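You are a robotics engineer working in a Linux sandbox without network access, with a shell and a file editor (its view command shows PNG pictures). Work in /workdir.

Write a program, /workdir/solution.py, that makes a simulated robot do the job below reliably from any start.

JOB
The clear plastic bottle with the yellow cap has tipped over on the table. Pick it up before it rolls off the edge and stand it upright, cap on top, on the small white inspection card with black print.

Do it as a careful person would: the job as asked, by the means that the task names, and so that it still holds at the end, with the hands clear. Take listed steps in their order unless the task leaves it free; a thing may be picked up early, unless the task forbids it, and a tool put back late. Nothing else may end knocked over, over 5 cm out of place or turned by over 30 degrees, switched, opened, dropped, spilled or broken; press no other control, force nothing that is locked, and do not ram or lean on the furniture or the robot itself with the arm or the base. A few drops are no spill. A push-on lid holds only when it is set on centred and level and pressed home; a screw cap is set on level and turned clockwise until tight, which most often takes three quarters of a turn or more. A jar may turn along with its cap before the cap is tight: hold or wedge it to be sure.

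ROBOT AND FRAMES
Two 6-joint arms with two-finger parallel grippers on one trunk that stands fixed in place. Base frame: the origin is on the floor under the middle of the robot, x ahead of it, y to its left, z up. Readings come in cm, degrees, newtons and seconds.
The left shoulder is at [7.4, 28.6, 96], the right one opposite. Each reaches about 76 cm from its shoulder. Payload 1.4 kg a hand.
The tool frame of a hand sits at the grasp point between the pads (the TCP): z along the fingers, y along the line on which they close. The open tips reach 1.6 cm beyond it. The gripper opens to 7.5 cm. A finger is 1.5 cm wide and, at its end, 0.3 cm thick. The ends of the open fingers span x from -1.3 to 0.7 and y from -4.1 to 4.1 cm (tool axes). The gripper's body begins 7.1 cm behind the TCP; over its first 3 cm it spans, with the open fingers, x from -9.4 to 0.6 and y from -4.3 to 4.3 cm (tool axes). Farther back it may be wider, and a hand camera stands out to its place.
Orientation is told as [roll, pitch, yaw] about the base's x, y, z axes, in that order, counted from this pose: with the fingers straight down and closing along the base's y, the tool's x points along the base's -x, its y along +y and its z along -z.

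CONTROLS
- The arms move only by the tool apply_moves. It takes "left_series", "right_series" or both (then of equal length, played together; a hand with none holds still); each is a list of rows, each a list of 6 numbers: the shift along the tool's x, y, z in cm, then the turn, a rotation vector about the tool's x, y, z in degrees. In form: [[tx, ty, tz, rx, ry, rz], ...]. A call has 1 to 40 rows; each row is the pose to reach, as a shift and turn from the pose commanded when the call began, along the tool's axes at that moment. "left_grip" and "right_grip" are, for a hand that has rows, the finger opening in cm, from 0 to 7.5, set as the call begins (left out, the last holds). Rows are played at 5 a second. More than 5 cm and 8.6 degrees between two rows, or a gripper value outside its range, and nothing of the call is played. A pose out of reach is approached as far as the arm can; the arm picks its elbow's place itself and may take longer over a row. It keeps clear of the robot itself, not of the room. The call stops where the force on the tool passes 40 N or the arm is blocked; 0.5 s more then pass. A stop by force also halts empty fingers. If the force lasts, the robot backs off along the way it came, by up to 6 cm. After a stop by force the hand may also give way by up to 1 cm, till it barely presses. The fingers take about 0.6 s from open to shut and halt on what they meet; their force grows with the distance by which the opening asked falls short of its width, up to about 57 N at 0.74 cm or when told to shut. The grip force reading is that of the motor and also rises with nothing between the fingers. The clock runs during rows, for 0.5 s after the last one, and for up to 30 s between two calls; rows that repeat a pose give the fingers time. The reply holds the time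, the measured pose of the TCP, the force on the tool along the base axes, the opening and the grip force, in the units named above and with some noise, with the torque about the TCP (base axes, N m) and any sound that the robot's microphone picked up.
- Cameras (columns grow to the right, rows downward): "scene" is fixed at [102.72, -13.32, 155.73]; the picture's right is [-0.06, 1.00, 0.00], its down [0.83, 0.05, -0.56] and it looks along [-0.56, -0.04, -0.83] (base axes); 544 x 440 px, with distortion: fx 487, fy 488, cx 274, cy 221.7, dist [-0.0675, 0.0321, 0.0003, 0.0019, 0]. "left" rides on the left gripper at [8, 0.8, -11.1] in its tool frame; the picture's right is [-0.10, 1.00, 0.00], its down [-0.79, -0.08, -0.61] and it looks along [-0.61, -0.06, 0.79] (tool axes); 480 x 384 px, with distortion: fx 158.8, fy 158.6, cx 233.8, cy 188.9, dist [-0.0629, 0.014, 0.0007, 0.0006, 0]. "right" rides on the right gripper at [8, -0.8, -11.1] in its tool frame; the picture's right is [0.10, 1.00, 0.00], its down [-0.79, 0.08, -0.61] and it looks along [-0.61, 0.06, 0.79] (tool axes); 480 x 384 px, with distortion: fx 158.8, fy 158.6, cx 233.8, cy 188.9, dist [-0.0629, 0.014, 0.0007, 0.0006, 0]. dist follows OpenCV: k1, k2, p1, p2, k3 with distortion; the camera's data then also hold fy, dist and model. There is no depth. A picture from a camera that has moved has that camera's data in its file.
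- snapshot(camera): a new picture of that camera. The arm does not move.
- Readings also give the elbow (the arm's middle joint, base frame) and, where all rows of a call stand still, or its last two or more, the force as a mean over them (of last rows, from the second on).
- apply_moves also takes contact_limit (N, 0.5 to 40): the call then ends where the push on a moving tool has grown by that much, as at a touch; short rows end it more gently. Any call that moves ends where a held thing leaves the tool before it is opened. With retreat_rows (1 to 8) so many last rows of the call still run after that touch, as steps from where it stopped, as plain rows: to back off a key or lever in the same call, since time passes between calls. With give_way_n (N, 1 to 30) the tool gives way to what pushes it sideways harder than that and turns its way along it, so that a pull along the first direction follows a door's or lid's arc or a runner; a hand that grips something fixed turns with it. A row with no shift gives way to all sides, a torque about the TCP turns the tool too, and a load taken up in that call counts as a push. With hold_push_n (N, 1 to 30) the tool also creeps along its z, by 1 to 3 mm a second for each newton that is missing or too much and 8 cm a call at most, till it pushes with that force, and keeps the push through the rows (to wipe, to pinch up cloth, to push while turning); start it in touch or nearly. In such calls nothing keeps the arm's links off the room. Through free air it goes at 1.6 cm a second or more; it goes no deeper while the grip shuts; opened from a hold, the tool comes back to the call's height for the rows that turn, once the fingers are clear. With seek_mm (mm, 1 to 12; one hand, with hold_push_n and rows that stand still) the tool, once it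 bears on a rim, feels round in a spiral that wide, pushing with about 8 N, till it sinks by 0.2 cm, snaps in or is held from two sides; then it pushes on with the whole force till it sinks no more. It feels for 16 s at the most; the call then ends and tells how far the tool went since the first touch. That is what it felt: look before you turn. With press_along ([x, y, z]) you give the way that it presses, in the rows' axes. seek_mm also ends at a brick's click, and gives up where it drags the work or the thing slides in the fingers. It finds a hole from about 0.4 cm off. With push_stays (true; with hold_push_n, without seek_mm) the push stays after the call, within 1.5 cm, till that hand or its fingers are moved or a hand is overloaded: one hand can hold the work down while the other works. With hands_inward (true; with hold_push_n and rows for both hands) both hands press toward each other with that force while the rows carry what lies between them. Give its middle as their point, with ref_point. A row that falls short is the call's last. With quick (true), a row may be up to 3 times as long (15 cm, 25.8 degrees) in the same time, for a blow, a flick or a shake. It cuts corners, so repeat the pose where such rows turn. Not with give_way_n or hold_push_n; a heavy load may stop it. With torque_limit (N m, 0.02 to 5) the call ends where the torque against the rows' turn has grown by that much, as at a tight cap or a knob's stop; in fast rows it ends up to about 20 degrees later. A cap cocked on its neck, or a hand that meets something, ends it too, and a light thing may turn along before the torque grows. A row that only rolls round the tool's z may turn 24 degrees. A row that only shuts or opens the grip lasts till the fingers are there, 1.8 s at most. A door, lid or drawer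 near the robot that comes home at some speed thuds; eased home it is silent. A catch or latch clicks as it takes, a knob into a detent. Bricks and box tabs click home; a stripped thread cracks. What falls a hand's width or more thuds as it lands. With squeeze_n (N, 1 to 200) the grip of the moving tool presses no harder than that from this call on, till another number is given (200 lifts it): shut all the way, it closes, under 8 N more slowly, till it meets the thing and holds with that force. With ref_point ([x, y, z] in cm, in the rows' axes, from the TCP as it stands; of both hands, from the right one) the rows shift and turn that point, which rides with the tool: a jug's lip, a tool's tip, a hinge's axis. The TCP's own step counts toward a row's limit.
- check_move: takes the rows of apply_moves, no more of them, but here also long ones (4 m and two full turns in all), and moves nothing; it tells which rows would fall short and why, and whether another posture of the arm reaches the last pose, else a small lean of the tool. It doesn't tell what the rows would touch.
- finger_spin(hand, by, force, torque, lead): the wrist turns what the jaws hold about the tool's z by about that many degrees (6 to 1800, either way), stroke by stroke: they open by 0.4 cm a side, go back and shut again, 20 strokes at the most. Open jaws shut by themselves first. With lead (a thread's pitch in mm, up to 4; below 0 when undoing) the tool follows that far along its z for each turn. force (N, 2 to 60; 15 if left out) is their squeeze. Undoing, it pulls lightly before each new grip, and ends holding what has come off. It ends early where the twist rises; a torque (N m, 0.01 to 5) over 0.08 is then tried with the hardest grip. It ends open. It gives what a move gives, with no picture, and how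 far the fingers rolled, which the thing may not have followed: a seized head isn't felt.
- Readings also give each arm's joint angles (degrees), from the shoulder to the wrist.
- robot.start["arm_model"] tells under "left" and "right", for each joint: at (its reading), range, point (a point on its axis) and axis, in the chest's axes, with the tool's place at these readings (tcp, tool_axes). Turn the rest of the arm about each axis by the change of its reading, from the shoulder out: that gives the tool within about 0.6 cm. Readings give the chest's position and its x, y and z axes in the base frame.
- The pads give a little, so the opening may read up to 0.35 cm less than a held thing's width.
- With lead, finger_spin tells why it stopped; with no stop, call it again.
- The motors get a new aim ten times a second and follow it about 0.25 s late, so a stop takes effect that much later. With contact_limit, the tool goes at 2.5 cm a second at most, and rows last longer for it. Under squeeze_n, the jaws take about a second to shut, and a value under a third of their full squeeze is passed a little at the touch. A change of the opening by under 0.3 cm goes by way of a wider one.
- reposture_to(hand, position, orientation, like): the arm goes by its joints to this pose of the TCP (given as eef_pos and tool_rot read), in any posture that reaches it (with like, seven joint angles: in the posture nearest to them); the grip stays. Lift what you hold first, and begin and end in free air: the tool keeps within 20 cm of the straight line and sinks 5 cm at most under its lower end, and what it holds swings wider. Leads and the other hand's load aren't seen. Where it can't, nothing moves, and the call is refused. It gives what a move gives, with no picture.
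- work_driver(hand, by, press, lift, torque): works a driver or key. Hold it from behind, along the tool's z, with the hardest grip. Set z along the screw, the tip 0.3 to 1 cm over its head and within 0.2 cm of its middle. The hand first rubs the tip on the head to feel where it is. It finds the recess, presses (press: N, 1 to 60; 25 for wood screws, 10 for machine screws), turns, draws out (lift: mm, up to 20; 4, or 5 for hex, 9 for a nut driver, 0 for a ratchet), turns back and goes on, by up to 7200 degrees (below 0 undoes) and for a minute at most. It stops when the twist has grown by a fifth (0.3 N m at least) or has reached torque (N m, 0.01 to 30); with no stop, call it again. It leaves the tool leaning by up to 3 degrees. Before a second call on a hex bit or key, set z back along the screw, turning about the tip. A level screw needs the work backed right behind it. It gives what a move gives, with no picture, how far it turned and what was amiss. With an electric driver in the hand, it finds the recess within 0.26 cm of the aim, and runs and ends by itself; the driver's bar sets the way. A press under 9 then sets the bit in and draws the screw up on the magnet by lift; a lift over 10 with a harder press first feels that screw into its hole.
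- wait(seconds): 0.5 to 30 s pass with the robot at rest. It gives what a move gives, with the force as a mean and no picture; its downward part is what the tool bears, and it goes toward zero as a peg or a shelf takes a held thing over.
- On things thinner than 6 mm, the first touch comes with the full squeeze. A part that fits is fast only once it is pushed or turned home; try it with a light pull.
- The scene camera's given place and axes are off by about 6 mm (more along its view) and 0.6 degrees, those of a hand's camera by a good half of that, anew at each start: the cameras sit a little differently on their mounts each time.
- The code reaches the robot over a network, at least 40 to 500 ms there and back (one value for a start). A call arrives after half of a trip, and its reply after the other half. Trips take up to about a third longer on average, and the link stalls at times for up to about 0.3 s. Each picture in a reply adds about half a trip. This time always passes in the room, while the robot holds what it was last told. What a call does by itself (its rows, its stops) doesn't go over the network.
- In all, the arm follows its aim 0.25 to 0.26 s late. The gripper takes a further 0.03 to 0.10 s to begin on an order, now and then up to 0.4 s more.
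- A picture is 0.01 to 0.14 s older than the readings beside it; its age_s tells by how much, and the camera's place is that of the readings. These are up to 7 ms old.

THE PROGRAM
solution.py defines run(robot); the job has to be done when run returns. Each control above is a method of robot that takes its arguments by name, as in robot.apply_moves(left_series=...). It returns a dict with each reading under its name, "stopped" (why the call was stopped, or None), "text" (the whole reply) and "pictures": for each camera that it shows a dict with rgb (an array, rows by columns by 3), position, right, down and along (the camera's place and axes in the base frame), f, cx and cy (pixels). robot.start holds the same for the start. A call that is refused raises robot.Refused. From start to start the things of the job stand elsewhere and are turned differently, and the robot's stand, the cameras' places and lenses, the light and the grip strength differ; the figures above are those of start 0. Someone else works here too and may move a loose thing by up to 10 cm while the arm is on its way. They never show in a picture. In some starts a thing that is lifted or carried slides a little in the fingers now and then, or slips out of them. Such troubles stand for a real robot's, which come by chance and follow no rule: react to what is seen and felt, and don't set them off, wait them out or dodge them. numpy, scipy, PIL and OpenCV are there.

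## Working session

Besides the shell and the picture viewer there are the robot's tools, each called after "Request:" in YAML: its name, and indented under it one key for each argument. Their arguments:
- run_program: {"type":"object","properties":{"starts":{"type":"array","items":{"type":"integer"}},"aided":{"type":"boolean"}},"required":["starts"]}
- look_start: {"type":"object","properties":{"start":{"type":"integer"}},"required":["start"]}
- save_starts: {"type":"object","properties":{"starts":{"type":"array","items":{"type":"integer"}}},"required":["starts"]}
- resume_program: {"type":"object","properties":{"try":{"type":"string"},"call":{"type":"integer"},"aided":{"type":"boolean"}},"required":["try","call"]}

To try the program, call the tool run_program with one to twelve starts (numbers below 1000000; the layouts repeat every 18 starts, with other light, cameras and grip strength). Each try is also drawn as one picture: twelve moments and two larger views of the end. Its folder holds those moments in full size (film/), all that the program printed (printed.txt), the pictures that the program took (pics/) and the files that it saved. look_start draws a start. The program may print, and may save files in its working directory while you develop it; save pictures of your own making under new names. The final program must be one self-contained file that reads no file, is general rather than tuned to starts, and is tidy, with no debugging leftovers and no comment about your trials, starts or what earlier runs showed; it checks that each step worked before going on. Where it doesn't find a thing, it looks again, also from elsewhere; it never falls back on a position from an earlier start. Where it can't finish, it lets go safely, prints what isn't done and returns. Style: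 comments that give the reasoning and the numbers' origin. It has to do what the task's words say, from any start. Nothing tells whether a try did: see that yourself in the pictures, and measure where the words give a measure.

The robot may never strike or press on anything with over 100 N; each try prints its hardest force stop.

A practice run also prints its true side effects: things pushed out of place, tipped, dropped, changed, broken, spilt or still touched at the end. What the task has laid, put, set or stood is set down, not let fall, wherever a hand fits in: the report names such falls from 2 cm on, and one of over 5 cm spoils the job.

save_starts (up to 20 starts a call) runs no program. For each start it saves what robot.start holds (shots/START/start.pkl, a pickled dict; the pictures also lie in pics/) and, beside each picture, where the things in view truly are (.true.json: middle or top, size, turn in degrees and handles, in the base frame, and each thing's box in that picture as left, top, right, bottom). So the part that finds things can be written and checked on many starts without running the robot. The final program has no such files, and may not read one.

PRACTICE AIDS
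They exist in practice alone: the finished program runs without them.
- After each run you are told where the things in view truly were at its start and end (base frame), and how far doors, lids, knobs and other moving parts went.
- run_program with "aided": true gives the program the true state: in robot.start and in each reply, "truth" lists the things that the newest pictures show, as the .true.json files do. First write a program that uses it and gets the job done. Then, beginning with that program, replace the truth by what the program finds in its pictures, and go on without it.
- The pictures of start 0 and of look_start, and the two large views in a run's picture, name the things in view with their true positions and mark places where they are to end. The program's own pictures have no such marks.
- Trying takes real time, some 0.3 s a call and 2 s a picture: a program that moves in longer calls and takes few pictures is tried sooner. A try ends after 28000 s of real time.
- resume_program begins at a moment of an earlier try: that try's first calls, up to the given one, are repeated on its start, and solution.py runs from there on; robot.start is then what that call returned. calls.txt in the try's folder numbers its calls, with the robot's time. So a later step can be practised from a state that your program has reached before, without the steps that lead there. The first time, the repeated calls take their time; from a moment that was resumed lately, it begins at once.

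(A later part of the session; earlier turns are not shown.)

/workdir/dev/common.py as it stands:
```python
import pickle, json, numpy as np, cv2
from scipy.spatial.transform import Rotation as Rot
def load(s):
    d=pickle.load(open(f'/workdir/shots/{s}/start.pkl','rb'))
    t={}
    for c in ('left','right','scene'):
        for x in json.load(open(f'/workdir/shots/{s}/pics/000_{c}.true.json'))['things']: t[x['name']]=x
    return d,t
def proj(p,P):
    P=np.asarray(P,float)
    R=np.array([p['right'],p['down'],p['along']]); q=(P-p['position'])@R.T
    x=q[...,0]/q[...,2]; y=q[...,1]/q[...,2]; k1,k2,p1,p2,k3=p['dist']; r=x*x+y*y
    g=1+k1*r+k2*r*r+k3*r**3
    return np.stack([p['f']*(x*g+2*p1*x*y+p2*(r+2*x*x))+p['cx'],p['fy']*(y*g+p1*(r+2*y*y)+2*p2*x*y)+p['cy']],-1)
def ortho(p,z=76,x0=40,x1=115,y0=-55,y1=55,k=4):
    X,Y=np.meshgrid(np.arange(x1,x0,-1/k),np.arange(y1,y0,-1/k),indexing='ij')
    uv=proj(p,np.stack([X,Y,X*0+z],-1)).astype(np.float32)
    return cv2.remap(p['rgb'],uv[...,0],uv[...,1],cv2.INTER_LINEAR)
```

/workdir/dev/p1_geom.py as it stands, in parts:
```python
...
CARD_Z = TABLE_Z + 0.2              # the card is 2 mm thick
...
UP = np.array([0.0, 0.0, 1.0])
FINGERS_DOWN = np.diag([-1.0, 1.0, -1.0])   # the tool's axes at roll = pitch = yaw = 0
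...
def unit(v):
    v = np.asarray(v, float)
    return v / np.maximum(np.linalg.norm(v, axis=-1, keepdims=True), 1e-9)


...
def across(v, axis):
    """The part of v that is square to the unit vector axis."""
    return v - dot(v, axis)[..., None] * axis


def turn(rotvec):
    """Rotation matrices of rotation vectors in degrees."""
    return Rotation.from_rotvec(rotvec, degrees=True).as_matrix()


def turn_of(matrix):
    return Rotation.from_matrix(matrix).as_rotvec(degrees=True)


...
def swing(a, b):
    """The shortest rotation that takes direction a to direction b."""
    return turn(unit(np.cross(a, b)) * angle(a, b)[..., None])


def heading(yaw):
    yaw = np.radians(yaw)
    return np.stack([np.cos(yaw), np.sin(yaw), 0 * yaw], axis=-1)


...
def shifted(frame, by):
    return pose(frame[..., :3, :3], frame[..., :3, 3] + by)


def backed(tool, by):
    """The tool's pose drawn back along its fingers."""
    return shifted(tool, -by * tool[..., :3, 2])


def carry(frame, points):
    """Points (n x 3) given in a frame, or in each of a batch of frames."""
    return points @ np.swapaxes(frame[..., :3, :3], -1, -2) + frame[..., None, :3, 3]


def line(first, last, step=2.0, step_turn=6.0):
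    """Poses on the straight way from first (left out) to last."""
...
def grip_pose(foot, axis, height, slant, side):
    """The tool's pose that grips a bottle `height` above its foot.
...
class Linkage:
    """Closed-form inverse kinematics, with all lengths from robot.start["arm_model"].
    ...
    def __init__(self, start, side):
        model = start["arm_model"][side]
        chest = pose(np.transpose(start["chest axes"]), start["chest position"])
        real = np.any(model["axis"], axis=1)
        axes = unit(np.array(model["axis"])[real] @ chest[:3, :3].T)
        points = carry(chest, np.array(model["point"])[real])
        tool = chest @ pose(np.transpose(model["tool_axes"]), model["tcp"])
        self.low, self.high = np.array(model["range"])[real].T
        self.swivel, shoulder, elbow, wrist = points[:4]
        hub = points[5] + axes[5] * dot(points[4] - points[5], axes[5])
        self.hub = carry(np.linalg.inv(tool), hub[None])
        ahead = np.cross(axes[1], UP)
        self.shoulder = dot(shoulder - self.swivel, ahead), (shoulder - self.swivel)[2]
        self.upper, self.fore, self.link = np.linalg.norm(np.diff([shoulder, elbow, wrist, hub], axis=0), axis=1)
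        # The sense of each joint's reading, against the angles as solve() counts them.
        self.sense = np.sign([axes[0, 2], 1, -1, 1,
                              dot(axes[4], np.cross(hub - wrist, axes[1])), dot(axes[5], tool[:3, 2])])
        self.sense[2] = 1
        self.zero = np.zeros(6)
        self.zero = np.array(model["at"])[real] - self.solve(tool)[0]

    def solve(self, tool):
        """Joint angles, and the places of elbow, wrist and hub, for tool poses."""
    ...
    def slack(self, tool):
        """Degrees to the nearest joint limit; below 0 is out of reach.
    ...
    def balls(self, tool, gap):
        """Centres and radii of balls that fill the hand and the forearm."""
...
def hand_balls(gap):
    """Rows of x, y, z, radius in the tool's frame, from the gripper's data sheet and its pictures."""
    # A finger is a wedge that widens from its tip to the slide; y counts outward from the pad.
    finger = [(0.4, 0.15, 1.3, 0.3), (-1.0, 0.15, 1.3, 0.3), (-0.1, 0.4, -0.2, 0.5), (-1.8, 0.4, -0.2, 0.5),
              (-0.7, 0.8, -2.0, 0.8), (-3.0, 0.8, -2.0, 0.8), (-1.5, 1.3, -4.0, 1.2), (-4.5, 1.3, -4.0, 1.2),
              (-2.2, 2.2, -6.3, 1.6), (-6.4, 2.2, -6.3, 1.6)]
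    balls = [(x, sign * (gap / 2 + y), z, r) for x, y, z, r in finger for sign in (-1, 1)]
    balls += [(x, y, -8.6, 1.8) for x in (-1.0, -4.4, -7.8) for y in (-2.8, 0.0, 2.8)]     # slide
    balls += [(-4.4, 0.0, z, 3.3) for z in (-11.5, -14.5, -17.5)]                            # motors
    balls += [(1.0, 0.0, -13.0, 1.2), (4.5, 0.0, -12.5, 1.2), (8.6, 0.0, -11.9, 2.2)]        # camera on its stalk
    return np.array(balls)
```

View /workdir/pics/a.png

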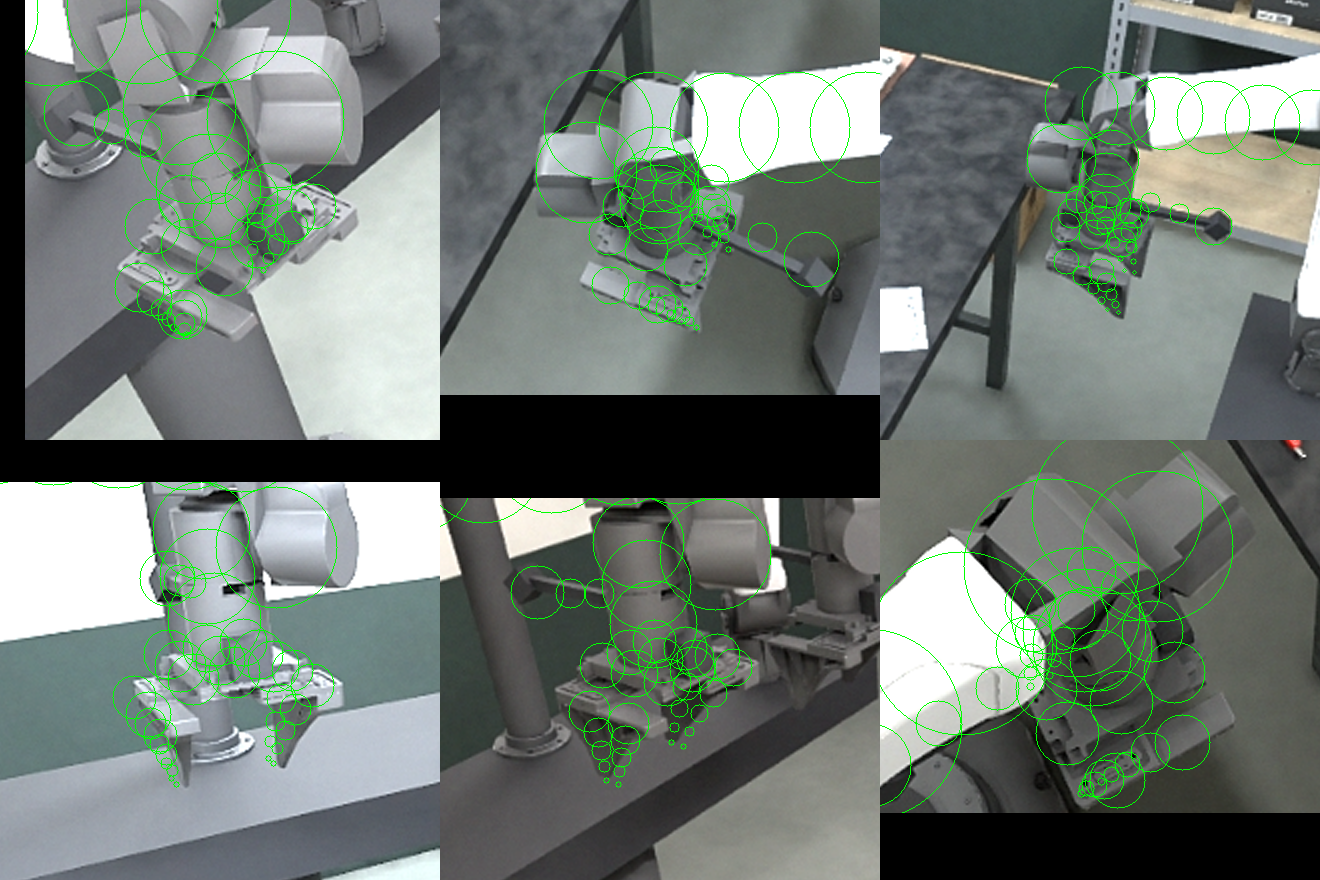

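```bash
cd /workdir/dev; python3 - <<'E'
s=open('p1_geom.py').read()
s=s.replace("(-2.2, 2.2, -6.3, 1.6), (-6.4, 2.2, -6.3, 1.6)]","(-0.8, 2.2, -6.3, 1.5), (-4.4, 2.2, -6.3, 1.6), (-8.0, 2.2, -6.3, 1.5)]")
s=s.replace("(8.6, 0.0, -11.9, 2.2)","(8.6, 0.0, -11.9, 2.0)")
s=s.replace("[axes[0, 2], 1, -1, 1,","[axes[0, 2], 1, 1, 1,").replace("        self.sense[2] = 1\n","")
open('p1_geom.py','w').write(s)
E
cat > hs.py <<'E'
from common import *; from p1_geom import *
np.set_printoptions(precision=1,suppress=True,linewidth=170)
d,t=load(1); L=Linkage(d,'left'); Rr=Linkage(d,'right')
# hand-hand clearance versus azimuth
ax=np.array([1.,0,0])
for thL in (35,55):
 for sR in (7,8):
  for thR in (105,115,125):
    out=[]
    for ph in range(0,181,20):
        G=grip_pose(np.zeros(3),ax,np.array(3.),np.array(thL),UP); T=grip_pose(np.zeros(3),ax,np.array(sR),np.array(thR),turn(ax*ph)@UP)
        a=hand_balls(5.8); b=hand_balls(7.5)
        out.append(min((cdist(carry(G,a[:,:3]),carry(T,b[:,:3]))-a[:,3:]-b[:,3]).min() for a,b in((a,b),(b,a),(a,a))))
    print(thL,sR,thR,np.array(out))
rng=np.random.default_rng(0); N=400000
for thL in (35,45,58):
    P=rng.uniform([64,-15,84],[68,12,96],(N,3)); yaw=rng.uniform(-130,30,N); el=rng.uniform(-10,90,N)
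    u=heading(yaw)*np.cos(np.radians(el))[:,None]+UP*np.sin(np.radians(el))[:,None]
    n0=unit(across(UP*1.0+0*u,u)); n1=np.cross(u,n0)
    f1=rng.uniform(-180,180,N); f2=rng.uniform(-180,180,N)
    sd=lambda f:n0*np.cos(np.radians(f))[:,None]+n1*np.sin(np.radians(f))[:,None]
    foot=P-7.7*u
    G=grip_pose(foot,u,np.array(3.),np.array(thL),sd(f1)); T=grip_pose(foot,u,np.array(7.7),np.array(115.),sd(f2))
    sl=np.minimum.reduce([L.slack(G),Rr.slack(T),Rr.slack(backed(T,7)),L.slack(backed(G,6))])
    i=np.where(sl>10)[0]
    a,ra=L.balls(G[i],7.5); b,rb=Rr.balls(T[i],7.5)
    cl=np.array([(cdist(x[8:],y[8:])-ra[8:,None]-rb[8:]).min() for x,y in zip(a,b)])
    tz=np.minimum((a[...,2]-ra).min(1),(b[...,2]-rb).min(1))-76
    ok=(cl>2)&(tz>2.5)
    sc=np.minimum(sl[i],25)/10+np.minimum(cl,3.5)-(P[i,2]-84)*.3
    print(thL,len(i),ok.sum())
    for j in np.argsort(-np.where(ok,sc,-99))[:8]:
        k=i[j]; print(P[k],np.array([yaw[k],el[k],f1[k],f2[k]]),np.array([sl[k],cl[j],tz[j]]),L.solve(G[k])[0].round(),Rr.solve(T[k])[0].round())
E
python3 hs.py
```

```text
35 7 105 [-1.1 -1.  -0.5  1.8  2.4  2.7  2.1  1.4  1.1  1.4]
35 7 115 [1.1 0.3 0.4 1.7 2.3 2.6 2.  1.3 0.9 1.1]
35 7 125 [1.  0.7 1.2 1.6 2.3 2.6 1.9 1.3 0.7 0.9]
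35 8 105 [-0.4 -0.7 -0.6  2.7  3.2  3.5  2.8  2.3  2.   2.3]
35 8 115 [1.9 0.9 0.9 2.6 3.1 3.4 2.8 2.2 1.9 2. ]
35 8 125 [1.9 1.7 2.  2.5 3.  3.4 2.7 2.1 1.7 1.8]
55 7 105 [-2.8 -0.6 -0.1  1.1  1.5  2.5  1.8  1.2  1.1  1.1]
55 7 115 [-0.9 -0.8  0.4  0.9  1.6  2.6  1.7  1.1  1.   1. ]
55 7 125 [0.1 0.1 0.4 0.9 1.7 2.6 1.7 1.  0.8 0.8]
55 8 105 [-2.  -0.9  0.1  2.   2.3  3.2  2.6  2.2  2.   2.1]
55 8 115 [-0.8 -0.8  0.1  1.9  2.4  3.2  2.5  2.   1.9  1.9]
55 8 125 [0.8 0.8 0.7 1.7 2.3 3.2 2.4 1.8 1.8 1.8]
35 2470 737
[64.3 -8.2 84. ] [-65.6   7.9  -7.4  74.3] [35.7  5.6  2.7] [ 22.  69.  50.   9.  48. -18.] [  8.  62.  81. -31.  52.  75.]
[65.5  5.6 84.6] [-59.3   4.9   5.5  62. ] [25.5  3.4  3.8] [ 12.  52.  79.  -2.  53. -32.] [21. 78. 39.  5. 59. 79.]
[66.9 -7.  85. ] [-61.2  11.4  20.9  79.2] [40.8  3.8  3. ] [ 26.  60.  73. -20.  69. -31.] [  8.  69.  66. -26.  48.  70.]
[66.2  4.3 85.4] [-66.6  11.8   0.2  73.2] [33.7  6.   3.2] [ 10.  59.  67.   1.  40. -31.] [ 21.  70.  60. -18.  67.  77.]
[68.   2.8 85.6] [-67.1  14.5  12.2  72. ] [38.7  4.1  2.5] [ 12.  59.  73. -14.  46. -33.] [ 19.  72.  53. -10.  67.  74.]
[64.8 -4.6 85.6] [-43.5  11.6  15.2  76.3] [26.9  4.3  3.5] [ 30.  51.  88. -28.  86. -18.] [ 9. 76. 45.  1. 34. 58.]
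[64.1  2.2 85.4] [-71.2  13.8 -10.3  48.7] [24.5  3.9  2.6] [ 10.  65.  57.  13.  30. -30.] [22. 64. 53. 17. 77. 82.]
[65.5 -5.1 85.8] [-72.8  -1.5  11.2  78. ] [27.7  5.1  2.7] [ 22.  66.  43.  26.  56. -42.] [ 12.  65.  82. -45.  59.  90.]
45 3185 775
[66.5 11.  84.3] [-65.3  15.6  -8.3  81. ] [27.1  4.8  2.8] [  3.  69.  45.  33.  35. -42.] [ 27.  82.  41. -18.  70.  74.]
[64.4  6.2 84.4] [-59.    3.   -9.   63.6] [34.1  4.9  3.2] [ 11.  62.  51.  35.  51. -33.] [21. 75. 48. -3. 58. 82.]
[67.3 -3.2 84.5] [-74.1  17.8   6.1  81.9] [28.3  4.8  2.8] [ 17.  72.  42.  15.  45. -37.] [ 15.  66.  75. -35.  68.  71.]
[66.4  4.1 84.5] [-81.5  17.1  21.1  81.8] [36.7  3.8  2.9] [ 11.  60.  69.  -0.  43. -53.] [ 25.  67.  73. -36.  84.  76.]
[65.2 -3.5 84.6] [-42.7  16.2 -35.1  79.8] [26.8  4.   3.1] [17. 66. 61. -6. 43. 12.] [10. 80. 41. -1. 34. 55.]
[65.8  2.2 84.8] [-47.5  17.4 -17.   86.6] [25.8  4.3  3. ] [13. 58. 72. -5. 48. -7.] [ 15.  83.  40. -17.  41.  63.]
[66.1 -4.6 84.9] [-48.4  19.4  -9.8  81. ] [32.1  4.7  2.7] [ 22.  61.  69. -10.  59.  -6.] [  9.  75.  51. -10.  39.  55.]
[64.2 -0.1 85. ] [-61.7  14.6  -3.8  77.1] [44.5  4.8  3.9] [ 16.  58.  68.   6.  50. -25.] [ 16.  65.  73. -27.  58.  70.]
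58 4335 965
[64.4  3.1 84.6] [-57.7  25.5  15.6  78. ] [50.3  3.4  3.5] [ 19.  50.  89. -16.  70. -29.] [ 20.  67.  64. -17.  61.  58.]
[65.1  4.3 85. ] [-49.7  22.2  -6.3  92.4] [31.8  3.5  3.1] [ 14.  55.  71.   7.  57. -20.] [ 18.  81.  46. -27.  44.  61.]
[67.4  1.7 84.4] [-62.5  16.1  18.8  80. ] [42.2  3.3  3.1] [ 20.  58.  66.   7.  73. -37.] [ 17.  74.  56. -22.  59.  70.]
[66.  -1.  84.9] [-60.7  24.1  12.1  78.2] [52.   3.1  4.4] [ 21.  57.  72.  -2.  67. -29.] [ 16.  66.  66. -19.  59.  60.]
[65.2 -2.9 86. ] [-44.2  27.9 -28.1  75. ] [33.1  3.4  3.8] [17. 66. 55.  5. 43. -2.] [12. 71. 47.  7. 45. 43.]
[65.2 -1.4 85.7] [-67.8  27.4  18.   79.4] [55.9  3.3  4. ] [ 21.  55.  78. -11.  64. -33.] [ 17.  60.  77. -25.  68.  60.]
[65.   8.7 84.4] [-59.   24.7 -18.9  77.4] [20.8  3.3  3.5] [  6.  74.  35.  44.  35. -37.] [ 25.  74.  49. -11.  67.  62.]
[64.1 -2.5 85.5] [-51.3   6.1   3.8  63.3] [25.5  3.1  4.8] [ 26.  65.  39.  39.  78. -22.] [12. 70. 51.  7. 46. 67.]
```

```bash
cd /workdir/dev; cat > aided1.py <<'E'

import pickle
np.set_printoptions(precision=1,suppress=True,linewidth=170)
LOG=[]
class H:
    def __init__(s,robot):
        s.robot=robot; s.truth={}; s.aim={}; s.note(robot.start,'start'); s.aim={h:s.pose(h) for h in('left','right')}
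        s.L={h:Linkage(robot.start,h) for h in s.aim}
    def note(s,r,tag='',**k):
        if 'left_eef_pos' in r: s.r=r
        for t in r.get('truth') or []: s.truth[t['name']]=t
        LOG.append(dict(tag=tag,r=r,aim=dict(s.aim),tool={h:s.pose(h) for h in('left','right')},truth=dict(s.truth),gap={h:s.r[h+'_finger_gap'] for h in('left','right')},**k))
        return r
    def pose(s,h): return pose(Rotation.from_euler('xyz',s.r[h+'_tool_rot'],degrees=True).as_matrix()@FINGERS_DOWN,s.r[h+'_eef_pos'])
    def bottle(s):
        b=s.truth['cleaner bottle']; t=np.radians(b['tilt']); u=heading(b['yaw']+90)*np.sin(t)+UP*np.cos(t)
        return np.array(b['centre'])-8.8*u,u
    def snap(s,tag,*cams):
        for c in cams: s.note(s.robot.snapshot(camera=c),tag)
    def go(s,h,T,step=3,tag='',hold=0,grip=None,rel=False,**kw):
        C=s.aim[h] if T is None else T
        if rel:
            M=s.pose(h); C=pose(T[:3,:3]@M[:3,:3].T@s.aim[h][:3,:3],s.aim[h][:3,3]+T[:3,3]-M[:3,3])
        path=line(s.aim[h],C,step); d=np.linalg.inv(s.aim[h])@path
        rows=np.c_[d[:,:3,3],turn_of(d[:,:3,:3])].tolist(); rows+=rows[-1:]*hold
        if grip is not None: kw[h+'_grip']=grip
        s.aim[h]=C
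        r=s.note(s.robot.apply_moves(**{h+'_series':rows},**kw),tag,hand=h,path=path)
        M=s.pose(h); f,u=s.bottle(); I=np.linalg.inv(M); b=s.truth['cleaner bottle']
        print(f"{tag:8}",h[0],r['time_s'],'err',M[:3,3]-(C if T is None else T)[:3,3],'dq',s.L[h].solve(M)[0]-s.L[h].solve(C)[0],'F',np.array(r[h+'_contact_force']),'gap',r[h+'_finger_gap'],'B',b['centre'],b['yaw'],b['tilt'],'in',carry(I,f[None])[0],r['stopped'] or '',r.get('sound',''))
        return r
def run(robot):
    h=H(robot); A=np.array
    try:
        L=h.L['left']; Rr=h.L['right']
        def plan():
            f,u=h.bottle()
            for a in range(35,70,2):
                for lean in (0,6,12):
                    G=grip_pose(f+[0,0,.2],u,3.,A(90.-a),turn(-lean*u)@UP)
                    if L.slack(G)>12: return G,90-a
            raise SystemExit('no grasp')
        G,th=plan(); print('slant',th,'card',h.truth['inspection card']['centre'],h.truth['cleaner bottle']['centre'])
        h.go('left',shifted(backed(G,12),[0,0,4]),tag='look'); h.snap('look','left','scene')
        G,th=plan()
        h.go('left',shifted(backed(G,6.5),[0,0,1]),tag='pre'); h.snap('pre','left')
        G,th=plan()
        h.go('left',G,step=1,tag='in')
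        h.go('left',None,grip=0,hold=3,squeeze_n=30,tag='grip'); h.snap('grip','left')
        h.go('left',shifted(G,[-1,0,5]),step=1,tag='lift')
        u=heading(-60.)*np.cos(.3)+UP*np.sin(.3); f=A([66,0,86.])-7.8*u
        GL=grip_pose(f,u,3.,A(th),UP); 
        h.go('left',GL,step=2,tag='offer'); 
        def recv():
            f,u=h.bottle(); return grip_pose(f,u,7.8,A(115.),turn(78*u)@UP)
        if h.r['left_finger_gap']<4: h.note(robot.wait(seconds=5)); h.snap('lost','left','scene'); return
        T=recv()
        h.go('right',shifted(backed(T,11),[0,0,2]),tag='rlook'); h.snap('rlook','left','right','scene')
        h.go('right',backed(recv(),5.5),step=1.5,tag='rpre'); h.snap('rpre','right')
        if h.r['left_finger_gap']<4: h.note(robot.wait(seconds=5)); h.snap('lost','left','scene'); return
        h.go('right',recv(),step=1,tag='rin',rel=True)
        h.go('right',None,grip=0,hold=3,squeeze_n=30,tag='rgrip'); h.snap('rgrip','right','scene')
        h.go('left',None,grip=7.5,hold=2,tag='lopen')
        h.go('left',backed(h.aim['left'],8),step=1.5,tag='lout')
        h.go('left',pose(turn([0,0,-35])@turn([0,-40,0])@FINGERS_DOWN,[45,25,98]),tag='lpark')
        if h.r['right_finger_gap']<4: h.note(robot.wait(seconds=5)); h.snap('lost','left','scene'); return
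        def place(z):
            c=A(h.truth['inspection card']['centre']); f,u=h.bottle(); M=h.pose('right')
            S=swing(u,UP); z_=S@M[:3,2]; d=c-Rr.swivel
            S=turn(UP*np.degrees(np.arctan2(d[1],d[0])-np.arctan2(z_[1],z_[0])))@S
            return pose(S@M[:3,:3],A([c[0],c[1],CARD_Z+z])+S@(M[:3,3]-f))
        h.go('right',place(5),step=2,tag='over'); h.snap('over','right','left','scene')
        if h.r['right_finger_gap']<4: h.note(robot.wait(seconds=5)); h.snap('lost','left','scene'); return
        h.go('right',place(1.5),step=.7,tag='low'); h.snap('low','right')
        h.go('right',place(.6),step=.4,tag='low2',rel=True)
        for i in range(5): h.go('right',shifted(h.aim['right'],[0,0,-.4]),step=.2,hold=2,tag='down')
        h.snap('down','right')
        h.go('right',None,grip=7.5,hold=2,tag='ropen')
        h.go('right',backed(h.aim['right'],4),step=.7,tag='rout')
        h.go('right',backed(h.aim['right'],9),step=1.5,tag='rout'); h.snap('end','right','left','scene')
    finally: pickle.dump(LOG,open('log.pkl','wb'))
E
cat p1_geom.py aided1.py > ../solution.py
```

```text
(no output)
```

Request:
run_program:
  starts: [0,3]
  aided: true

```text
start 0: the program ran to its end; ended at 56 s after 42 calls; force stops 0; side effects: red pen was pushed out of place; picture: runs/003_start0/film.png
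truly, at the start (base frame, cm): cleaner bottle middle [72.8, -6.0, 78.8], turned -90.0 degrees; inspection card middle [63.9, -28.1, 76.1], turned 117.0 degrees; pen middle [61.5, -5.3, 76.4], turned -90.0 degrees
truly, at the end (base frame, cm): cleaner bottle middle [65.2, -29.4, 85.0], turned -141.0 degrees; inspection card middle [65.1, -29.0, 76.1], turned 113.0 degrees; bottle cap middle [65.2, -29.4, 93.2], turned -141.0 degrees; pen middle [66.2, -15.8, 76.4], turned -112.0 degrees
0.5 -0.7] F [-10.3  -1.8   2.8] gap 7.48 B [65.7, -0.7, 83.8] -141.0 75 in [ 7.2 -0.3  9.2]  
rin      r 23.3 err [ 0.3 -0.   0.5] dq [-0.4 -1.   0.5 -0.5 -0.2 -0.1] F [-14.9  -4.1   4.2] gap 7.48 B [66.1, -0.3, 83.8] -141.0 75 in [ 7.3 -0.3  3.8]  
rgrip    r 25.6 err [ 0.3 -0.2  1. ] dq [-0.3 -0.9  0.  -0.1 -0.1 -0.1] F [-0.5 -0.6  1.4] gap 5.65 B [66.1, -0.3, 83.5] -142.0 77 in [ 7.3 -0.4  3.8]  
lopen    l 27.8 err [-0.4  0.2 -1.3] dq [0.1 0.6 0.7 0.6 0.8 0.4] F [-3.2  1.2  0.1] gap 7.5 B [66.1, -0.3, 83.4] -142.0 77 in [ 2.6 -0.9 -2.7]  
lout     l 29.7 err [ 0.2 -0.2 -0.9] dq [ 0.2  1.4 -1.1  0.7  0.5  0.3] F [ 5.6 -0.8 -3.4] gap 7.5 B [66.0, -0.2, 83.4] -142.0 77 in [ 3.  -1.3  4.6]  
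lpark    l 32.0 err [-0.2 -0.3 -0.6] dq [ 0.4  0.   1.3 -1.   0.1  0.4] F [ 2.5  0.  -1.2] gap 7.5 B [66.0, -0.2, 83.3] -142.0 77 in [-7.8 -5.6 27.4]  
over     r 35.7 err [-0.6  0.2 -2.1] dq [ 0.1  1.6 -0.4  2.4 -0.3  0.2] F [ 6.2  0.5 -3.2] gap 5.67 B [62.5, -26.9, 86.9] -141.0 2 in [8.4 0.8 4. ]  
low      r 38.4 err [-0.7  0.3 -0.9] dq [ 0.3 -0.1  0.9  1.1  0.2  0.2] F [-5.8  0.6 -0.6] gap 5.67 B [63.7, -28.7, 85.8] -141.0 2 in [8.2 1.1 4. ]  
low2     r 39.8 err [-0.2 -0.  -0.4] dq [0.2 0.  0.8 2.  0.1 0.3] F [-6.9 -0.3  0.2] gap 5.67 B [64.2, -29.0, 85.2] -141.0 3 in [8.2 1.4 3.9]  
down     r 41.5 err [-0.8  0.2 -0.9] dq [ 0.2 -0.2  0.5  2.1  0.1  0.4] F [-3.  -0.3 -0.2] gap 5.67 B [64.3, -29.1, 85.2] -141.0 2 in [8.2 1.2 3.9]  
down     r 43.2 err [-0.6  0.1 -0.6] dq [ 0.1 -0.3  0.5  1.7  0.1  0.3] F [-4.   0.7  1.1] gap 5.67 B [64.5, -29.1, 85.1] -141.0 2 in [8.2 1.3 3.9]  
down     r 44.9 err [-0.5  0.1 -0.2] dq [ 0.1 -0.6  0.3  1.6 -0.1  0.3] F [-3.4  0.4  1.9] gap 5.67 B [64.7, -29.1, 85.1] -141.0 2 in [8.2 1.3 3.8]  
down     r 46.6 err [-0.3  0.2  0.2] dq [ 0.2 -0.7  0.1  1.2  0.   0.4] F [-4.8 -0.6  1.8] gap 5.67 B [64.9, -29.1, 85.1] -141.0 2 in [8.3 1.2 3.7]  
down     r 48.3 err [-0.1  0.1  0.6] dq [ 0.  -1.   0.   1.1 -0.1  0.3] F [-2.   0.3  3.2] gap 5.67 B [65.0, -29.1, 85.1] -141.0 2 in [8.3 1.3 3.6]  
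ropen    r 50.6 err [-0.1  0.2  0.7] dq [ 0.1 -1.1  0.1  1.1 -0.2  0.4] F [-0.5 -0.2  0.8] gap 7.42 B [65.2, -29.4, 85.0] -141.0 0 in [8.4 0.7 4. ]  
rout     r 52.5 err [-0.1  0.1 -0.7] dq [ 0.1  0.9 -0.5  0.7 -0.2  0.1] F [ 5.4  1.1 -1.9] gap 7.42 B [65.2, -29.4, 85.0] -141.0 0 in [7.  0.7 7.5]  
rout     r 54.6 err [ 0.1  0.1 -0.3] dq [ 0.   0.7 -0.3 -0.  -0.2  0.1] F [ 6.6  0.7 -3. ] gap 7.42 B [65.2, -29.4, 85.0] -141.0 0 in [ 7.5  0.7 16.4]

start 3: the program ran to its end; ended at 59 s after 42 calls; force stops 0; side effects: none; picture: runs/003_start3/film.png
truly, at the start (base frame, cm): cleaner bottle middle [67.8, 18.5, 78.8], turned -90.0 degrees; inspection card middle [58.3, -15.7, 76.1], turned 118.0 degrees; pen middle [56.5, 19.3, 76.4], turned -90.0 degrees
truly, at the end (base frame, cm): cleaner bottle middle [57.9, -21.3, 85.0], turned 177.0 degrees; inspection card middle [58.9, -19.2, 76.1], turned 115.0 degrees; bottle cap middle [57.9, -21.3, 93.2], turned 177.0 degrees; pen middle [56.5, 19.3, 76.4], turned -90.0 degrees
9  0.6 -0.3 -0.1 -0.3] F [-11.6  -2.7   2.7] gap 7.51 B [66.4, 0.2, 84.7] -144.0 73 in [ 7.3 -0.6  9. ]  
rin      r 24.1 err [ 0.  -0.   0.2] dq [-0.2 -1.2  1.  -0.7 -0.3 -0.4] F [-13.8  -4.9   3.2] gap 7.51 B [66.4, 0.3, 84.7] -144.0 73 in [ 7.2 -0.1  3.5]  
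rgrip    r 26.5 err [ 0.2 -0.1  1.1] dq [-0.2 -0.9  0.3 -0.8 -0.4  0.1] F [-7.6 -2.1  2.4] gap 5.61 B [66.2, 0.2, 84.1] -145.0 77 in [ 7.6 -0.5  3.4]  
lopen    l 28.8 err [-0.3  0.4 -0.3] dq [-0.  -0.4  0.8  0.5  1.   0.4] F [-6.6  1.6 -0.2] gap 7.45 B [66.1, 0.1, 83.8] -145.0 77 in [ 4.1 -0.5 -1.2]  
lout     l 30.8 err [ 0.  -0.2 -0.6] dq [ 0.3  0.7  0.  -0.5  0.6  0.4] F [ 7.6 -1.9 -0.9] gap 7.45 B [66.1, 0.1, 83.7] -145.0 77 in [ 4.3 -0.5  6.1]  
lpark    l 33.2 err [ 0.4 -0.1 -0.1] dq [-0.2  0.7 -0.3 -0.6 -0.7 -0.4] F [ 4.  -0.2  2.1] gap 7.45 B [66.0, 0.1, 83.7] -145.0 77 in [-7.1 -5.3 27.3]  
over     r 36.6 err [-0.5 -0.3 -2. ] dq [-0.2  1.7 -0.3  2.  -0.2  0.3] F [ 4.9  0.4 -1. ] gap 5.61 B [57.1, -15.6, 86.6] -141.0 5 in [8.8 0.9 3.7]  
low      r 40.0 err [-0.5  0.1 -0.5] dq [ 0.2 -0.1 -0.   2.1 -0.1  0.5] F [0.5 1.3 1. ] gap 5.61 B [57.6, -18.9, 86.0] -142.0 6 in [8.5 2.  3.5]  
low2     r 41.8 err [ 0.  -0.  -0.1] dq [ 0.2 -0.1 -0.1  2.3 -0.   0.5] F [ 2.8  1.9 -1. ] gap 5.61 B [58.2, -19.4, 85.4] -140.0 9 in [8.5 3.2 3. ]  
down     r 43.5 err [-0.4  0.1 -0.5] dq [ 0.2 -0.2 -0.1  2.1 -0.1  0.5] F [0.8 0.8 0.6] gap 5.61 B [58.3, -19.4, 85.2] -140.0 9 in [8.5 3.2 2.9]  
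down     r 45.3 err [-0.3  0.1 -0.1] dq [ 0.1 -0.5 -0.   1.6 -0.1  0.5] F [0.  1.4 2.5] gap 5.61 B [58.4, -19.4, 85.2] -140.0 9 in [8.5 3.2 2.8]  
down     r 47.1 err [-0.1  0.2  0.3] dq [ 0.1 -0.7 -0.2  1.3 -0.1  0.5] F [-1.6 -0.3  4. ] gap 5.61 B [58.6, -19.3, 85.2] -140.0 9 in [8.5 3.3 2.7]  
down     r 48.8 err [0.1 0.2 0.7] dq [ 0.1 -1.  -0.2  0.8 -0.1  0.5] F [-1.1  0.2  2.1] gap 5.61 B [58.8, -19.3, 85.2] -140.0 9 in [8.6 3.3 2.6]  
down     r 50.7 err [0.3 0.3 1.1] dq [ 0.2 -1.1 -0.3  0.2 -0.1  0.5] F [-1.9 -0.1  3.5] gap 5.61 B [59.0, -19.2, 85.2] -141.0 9 in [8.6 3.3 2.4]  
ropen    r 53.1 err [0.3 0.3 1.2] dq [ 0.1 -1.2 -0.3  0.3 -0.2  0.5] F [0.8 0.6 1.7] gap 7.51 B [59.2, -20.1, 85.1] -140.0 3 in [9.1 1.6 2.9]  
rout     r 55.1 err [ 0.  -0.2 -0.6] dq [-0.2  0.8 -0.7  1.1 -0.   0. ] F [ 6.3  1.5 -3.7] gap 7.51 B [57.9, -20.5, 85.2] -177.0 5 in [7.3 1.9 5.9]  
rout     r 57.3 err [ 0.2  0.  -0.1] dq [-0.1  0.5 -0.4 -0.2 -0.2 -0.1] F [ 3.   0.2 -3. ] gap 7.51 B [57.9, -21.3, 85.0] 177.0 0 in [ 8.8  0.5 14.6]
```

```bash
cd /workdir/runs; head -9 003_start0/printed.txt; head -9 003_start3/printed.txt; cat > ../dev/sheet.py <<'E'
import sys,pickle,cv2,numpy as np
def sheet(run,tags=None,cams=None,cols=4,scale=.8,out='/workdir/pics/a.png'):
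    L=pickle.load(open(f'/workdir/runs/{run}/log.pkl','rb')); ims=[]
    for e in L:
        for c,p in (e['r'].get('pictures') or {}).items():
            if (tags and e['tag'] not in tags) or (not tags and e['tag']=='start') or (cams and c not in cams): continue
            im=p['rgb'] if c=='scene' else p['rgb'][::-1,::-1]
            im=cv2.resize(im,(int(480*scale),int(384*scale)),interpolation=cv2.INTER_AREA); cv2.putText(im,e['tag']+' '+c,(3,14),0,.5,(0,255,0)); ims.append(im)
    while len(ims)%cols: ims.append(ims[0]*0)
    cv2.imwrite(out,np.vstack([np.hstack(ims[i:i+cols]) for i in range(0,len(ims),cols)])[...,::-1])
if __name__=='__main__': sheet(sys.argv[1],sys.argv[2].split(',') if len(sys.argv)>2 else None)
E
python3 ../dev/sheet.py 003_start3 look,pre,grip,rlook,rpre,rgrip,over,low,down
```

```text
slant 29 card [63.9, -28.1, 76.1] [72.8, -6.0, 78.8]
look     l 2.8 err [-0.5 -0.2  0.5] dq [ 0.4 -0.9 -0.1  1.5 -0.   0.3] F [0.6 0.5 2.1] gap 7.5 B [72.8, -6.0, 78.8] -90.0 91 in [ 5.1  1.2 12.1]  
pre      l 4.8 err [-0.5 -0.1  0.3] dq [ 0.6 -1.   1.   0.4  0.8  0.4] F [-5.   3.3  2.5] gap 7.5 B [72.8, -6.0, 78.8] -90.0 91 in [2.5 0.4 5.1]  
in       l 7.4 err [-0.1 -0.2  0.7] dq [ 0.3 -1.3  1.6 -0.9  0.5  0.2] F [-10.5   6.9   2. ] gap 7.5 B [72.8, -6.0, 78.8] -90.0 91 in [ 2.1  0.4 -2.2]  
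grip     l 9.9 err [-0.1 -0.2  0.6] dq [ 0.2 -1.2  1.1 -0.1  0.   0. ] F [-2.4  1.5  0.9] gap 5.74 B [72.8, -6.0, 78.8] -90.0 91 in [ 2.1  0.3 -2.1]  
lift     l 12.2 err [-0.6  0.5 -2.6] dq [-0.2  1.7  0.2  1.2 -0.4 -0.2] F [11.7 -8.9 -4.8] gap 5.74 B [71.3, -5.0, 80.1] -90.0 93 in [ 2.3  0.6 -1.9]  
offer    l 15.1 err [-0.7  0.  -1.7] dq [0.3 0.6 0.7 2.  0.9 0.4] F [-0.6 -0.2 -2.2] gap 5.74 B [65.7, -0.8, 83.8] -141.0 75 in [ 2.1 -1.3 -2.5]  
rlook    r 18.4 err [ 0.1 -0.1  0.2] dq [ 0.  -0.4  0.1  0.3  0.7 -0.3] F [-4.6 -0.8  2.9] gap 7.48 B [65.7, -0.7, 83.8] -141.0 75 in [ 7.7 -1.9 14.9]  
rpre     r 21.0 err [-0.1 -0.3  0.4] dq [-0.3 -0.7  0.5  0.3 -0.5 -0.7] F [-10.3  -1.8   2.8] gap 7.48 B [65.7, -0.7, 83.8] -141.0 75 in [ 7.2 -0.3  9.2]  
slant 55 card [58.3, -15.7, 76.1] [67.8, 18.5, 78.8]
look     l 2.5 err [-0.5 -0.2  0.2] dq [ 0.2 -0.9  0.8  0.2 -0.4 -0.1] F [-9.5  3.8 -1.7] gap 7.51 B [67.8, 18.5, 78.8] -90.0 91 in [ 4.5  0.3 14.2]  
pre      l 4.7 err [-0.5 -0.1  0. ] dq [ 0.3 -0.6  0.9  0.3  0.1  0. ] F [-6.4  1.9  1. ] gap 7.51 B [67.8, 18.5, 78.8] -90.0 91 in [2.7 0.1 6.1]  
in       l 7.5 err [-0.2  0.   0.5] dq [ 0.1 -0.8  0.3  0.6  0.1 -0.1] F [-5.7  0.6  3.3] gap 7.51 B [67.8, 18.5, 78.8] -90.0 91 in [ 2.7 -0.  -1. ]  
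grip     l 9.8 err [-0.1 -0.1  0.5] dq [ 0.1 -0.7 -0.   0.7 -0.1 -0. ] F [-3.6  0.4  1.9] gap 5.58 B [67.8, 18.6, 78.8] -90.0 90 in [ 2.9  0.2 -0.9]  
lift     l 12.2 err [-0.5  0.1 -1.6] dq [-0.   1.6  0.1  0.3 -0.2 -0.2] F [ 6.9 -2.2 -2.7] gap 5.58 B [66.3, 18.9, 81.3] -91.0 93 in [ 2.9  0.4 -1. ]  
offer    l 15.2 err [-0.4  0.5 -0.5] dq [-0.2 -0.7  1.9 -0.3  0.8  0.5] F [-12.3   3.3  -0.9] gap 5.58 B [66.4, 0.3, 84.7] -144.0 73 in [ 3.5 -0.2 -1.3]  
rlook    r 18.6 err [-0.2  0.1  0.2] dq [ 0.2 -0.9  0.8  0.3  0.6 -0.1] F [-9.1 -1.2  2.9] gap 7.51 B [66.4, 0.3, 84.7] -144.0 73 in [ 7.4 -2.  15. ]  
rpre     r 21.7 err [-0.  -0.1  0.6] dq [-0.1 -0.9  0.6 -0.3 -0.1 -0.3] F [-11.6  -2.7   2.7] gap 7.51 B [66.4, 0.2, 84.7] -144.0 73 in [ 7.3 -0.6  9. ]  
```

View /workdir/pics/a.png

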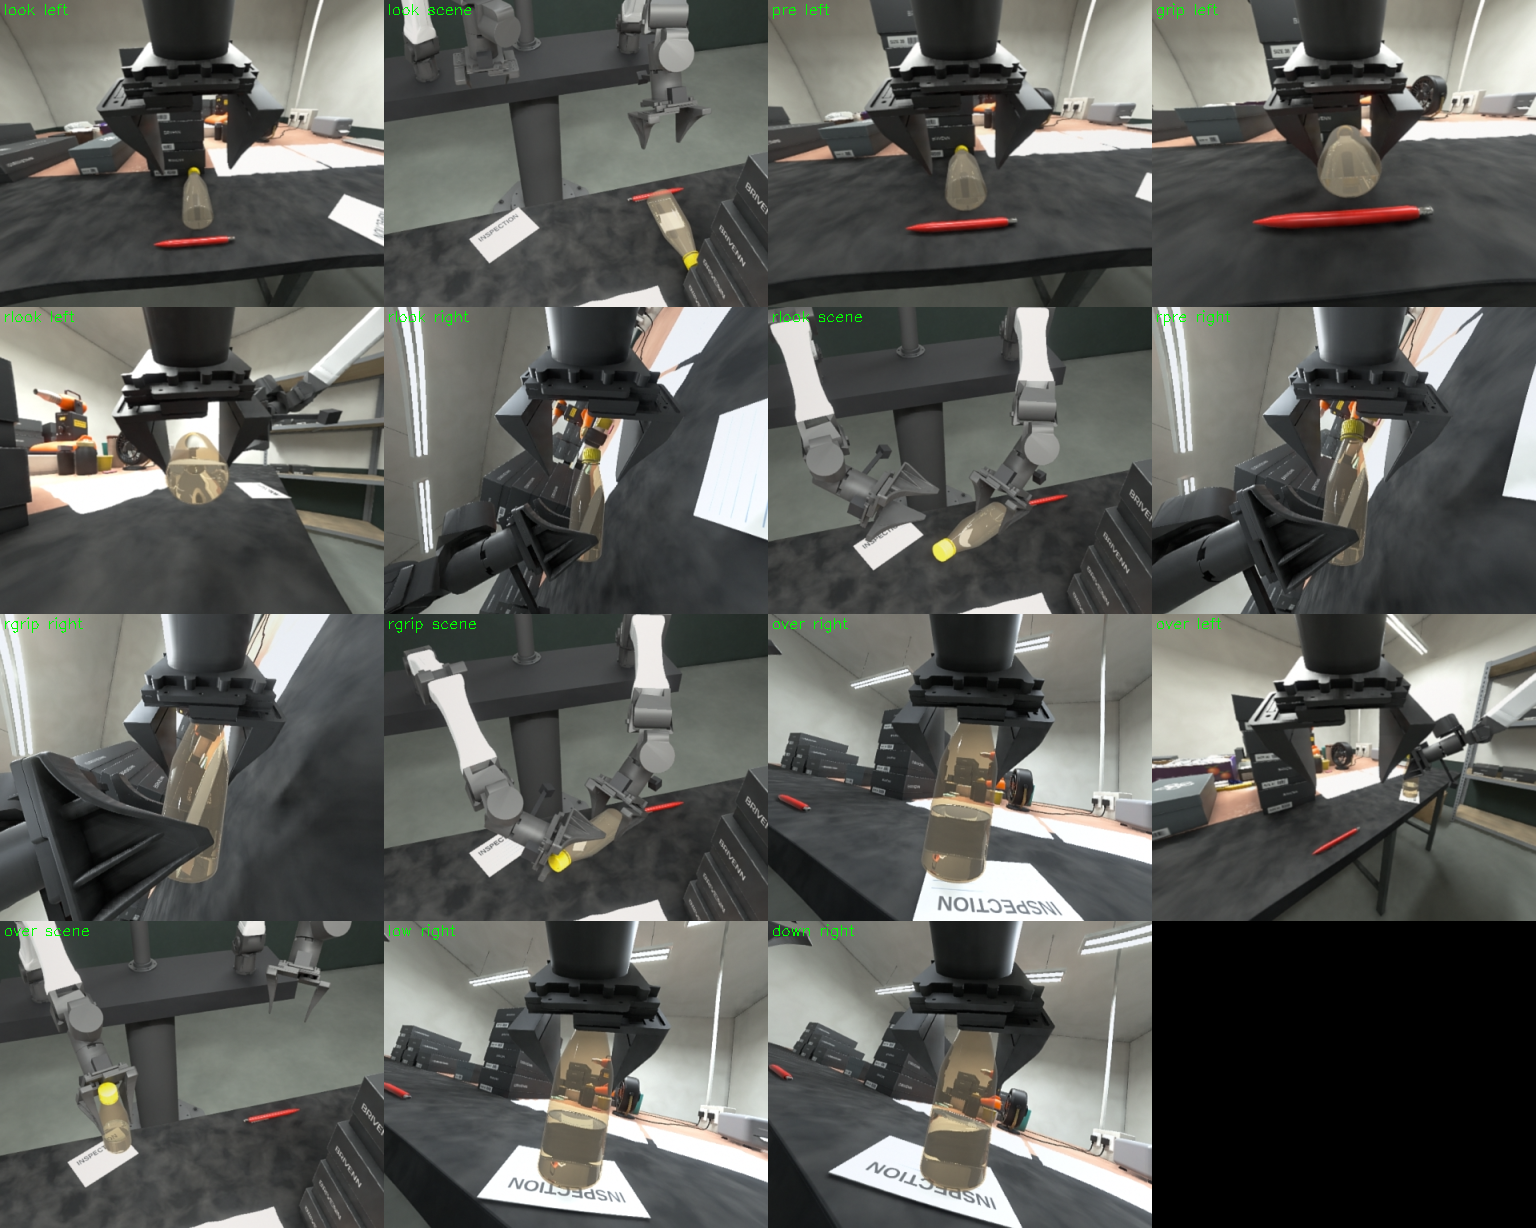

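```bash
cd /workdir/dev; cat > hist.py <<'E'
import sys,pickle,numpy as np
for run in sys.argv[1:]:
    L=pickle.load(open(f'{run}/log.pkl','rb')); last={}; print(run)
    for e in L:
        for n,t in e['truth'].items():
            if n in('cleaner bottle',) and e['tag'] not in ('start','look','pre','in'): continue
            if n not in last and e['tag']!='start' and 'cap' in n: print('  new',e['tag'],n)
            if n in last and 'cap' not in n and np.abs(np.subtract(last[n],t['centre'])).max()>.35: print('  ',e['tag'],n,last[n],t['centre'],t.get('yaw'))
            last[n]=t['centre']
E
python3 hist.py ../runs/003_*; python3 - <<'E'
import pickle,numpy as np
from p1_geom import *
np.set_printoptions(precision=1,suppress=True,linewidth=170)
for run in ('003_start0','003_start3'):
    L=pickle.load(open(f'../runs/{run}/log.pkl','rb')); K={h:Linkage(L[0]['r'],h) for h in('left','right')}
    print(set(k for e in L for k in e['r'] if 'left' not in k and 'right' not in k), set(L[-1]['truth']))
    for e in L:
        if 'path' in e and e['tag'] in('in','offer','rin','over'):
            c,r=K[e['hand']].balls(e['path'],7.5); z=c[...,2]-r; print(e['tag'],z.min(1)-76,z.argmin(1))
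E
```

```text
../runs/003_start0
  new look bottle cap
   offer shoe box lid [99.4, 19.4, 90.9] [99.2, 19.8, 99.8] -90.0
   over inspection card [63.9, -28.1, 76.1] [64.4, -29.0, 76.1] 113.0
   over pen [61.5, -5.3, 76.4] [66.2, -15.8, 76.4] -112.0
../runs/003_start3
  new look bottle cap
   pre shoe box lid [94.5, 25.8, 108.8] [94.2, 24.8, 99.8] -90.0
   pre shoe box [94.2, 23.9, 80.4] [94.2, 24.8, 98.3] -90.0
   lout shoe box lid [94.2, 24.8, 99.8] [94.5, 25.8, 108.8] -90.0
   lpark shoe box lid [94.5, 25.8, 108.8] [94.2, 24.8, 99.8] -90.0
   over inspection card [58.3, -15.7, 76.1] [58.2, -19.4, 76.1] 115.0
   down inspection card [58.2, -19.4, 76.1] [58.6, -19.3, 76.1] 115.0
{'stopped', 'truth', 'text', 'chest position', 'arm_model', 'taken', 'pictures', 'time_s', 'chest axes'} {'pen', 'cleaner bottle', 'bottle cap', 'foam sheet', 'shoe box lid', 'tissue sheet', 'shoe box', 'inspection card'}
in [ 3.3  2.8  2.3  1.7  1.2  0.7  0.2 -0.4] [36 36 36 36 36 36 36 36]
offer [4.2 3.7 3.2 2.8 2.4 2.  1.6 1.3 1.  0.8 0.6] [36 36 36 36 36 36 36 36 36 36 36]
rin [3.6 3.3 3.  2.6 2.3 2. ] [16 16 16 16 16 16]
over [2.9 3.6 4.2 4.7 5.3 5.9 6.6 7.2 7.9 8.6 9.  9.  8.9 8.8 8.8] [16  0  0  0  0  0  0  0  0  0 36 36 36 36 36]
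{'stopped', 'truth', 'text', 'chest position', 'arm_model', 'taken', 'pictures', 'time_s', 'chest axes'} {'pen', 'packed size 39 shoe box', 'cleaner bottle', 'bottle cap', 'shoe box', 'foam sheet', 'tissue sheet', 'shoe box lid', 'inspection card'}
in [7.1 6.3 5.5 4.7 3.9 3.1 2.3 1.5] [0 0 0 0 0 0 0 0]
offer [6.5 6.5 6.5 6.6 6.6 6.7 6.8 6.8 6.9 7.1 7.1] [ 1  1  1  1  1  1  1  1  1  1 36]
rin [4.7 4.3 3.9 3.6 3.2 2.8] [16 16 16 16 16 16]
over [3.8 4.4 4.9 5.5 6.2 6.9 7.6 8.4 8.6 8.6 8.6 8.7 8.7] [16  0  0  0  0  0  0  0 36 36 36 36 36]
```

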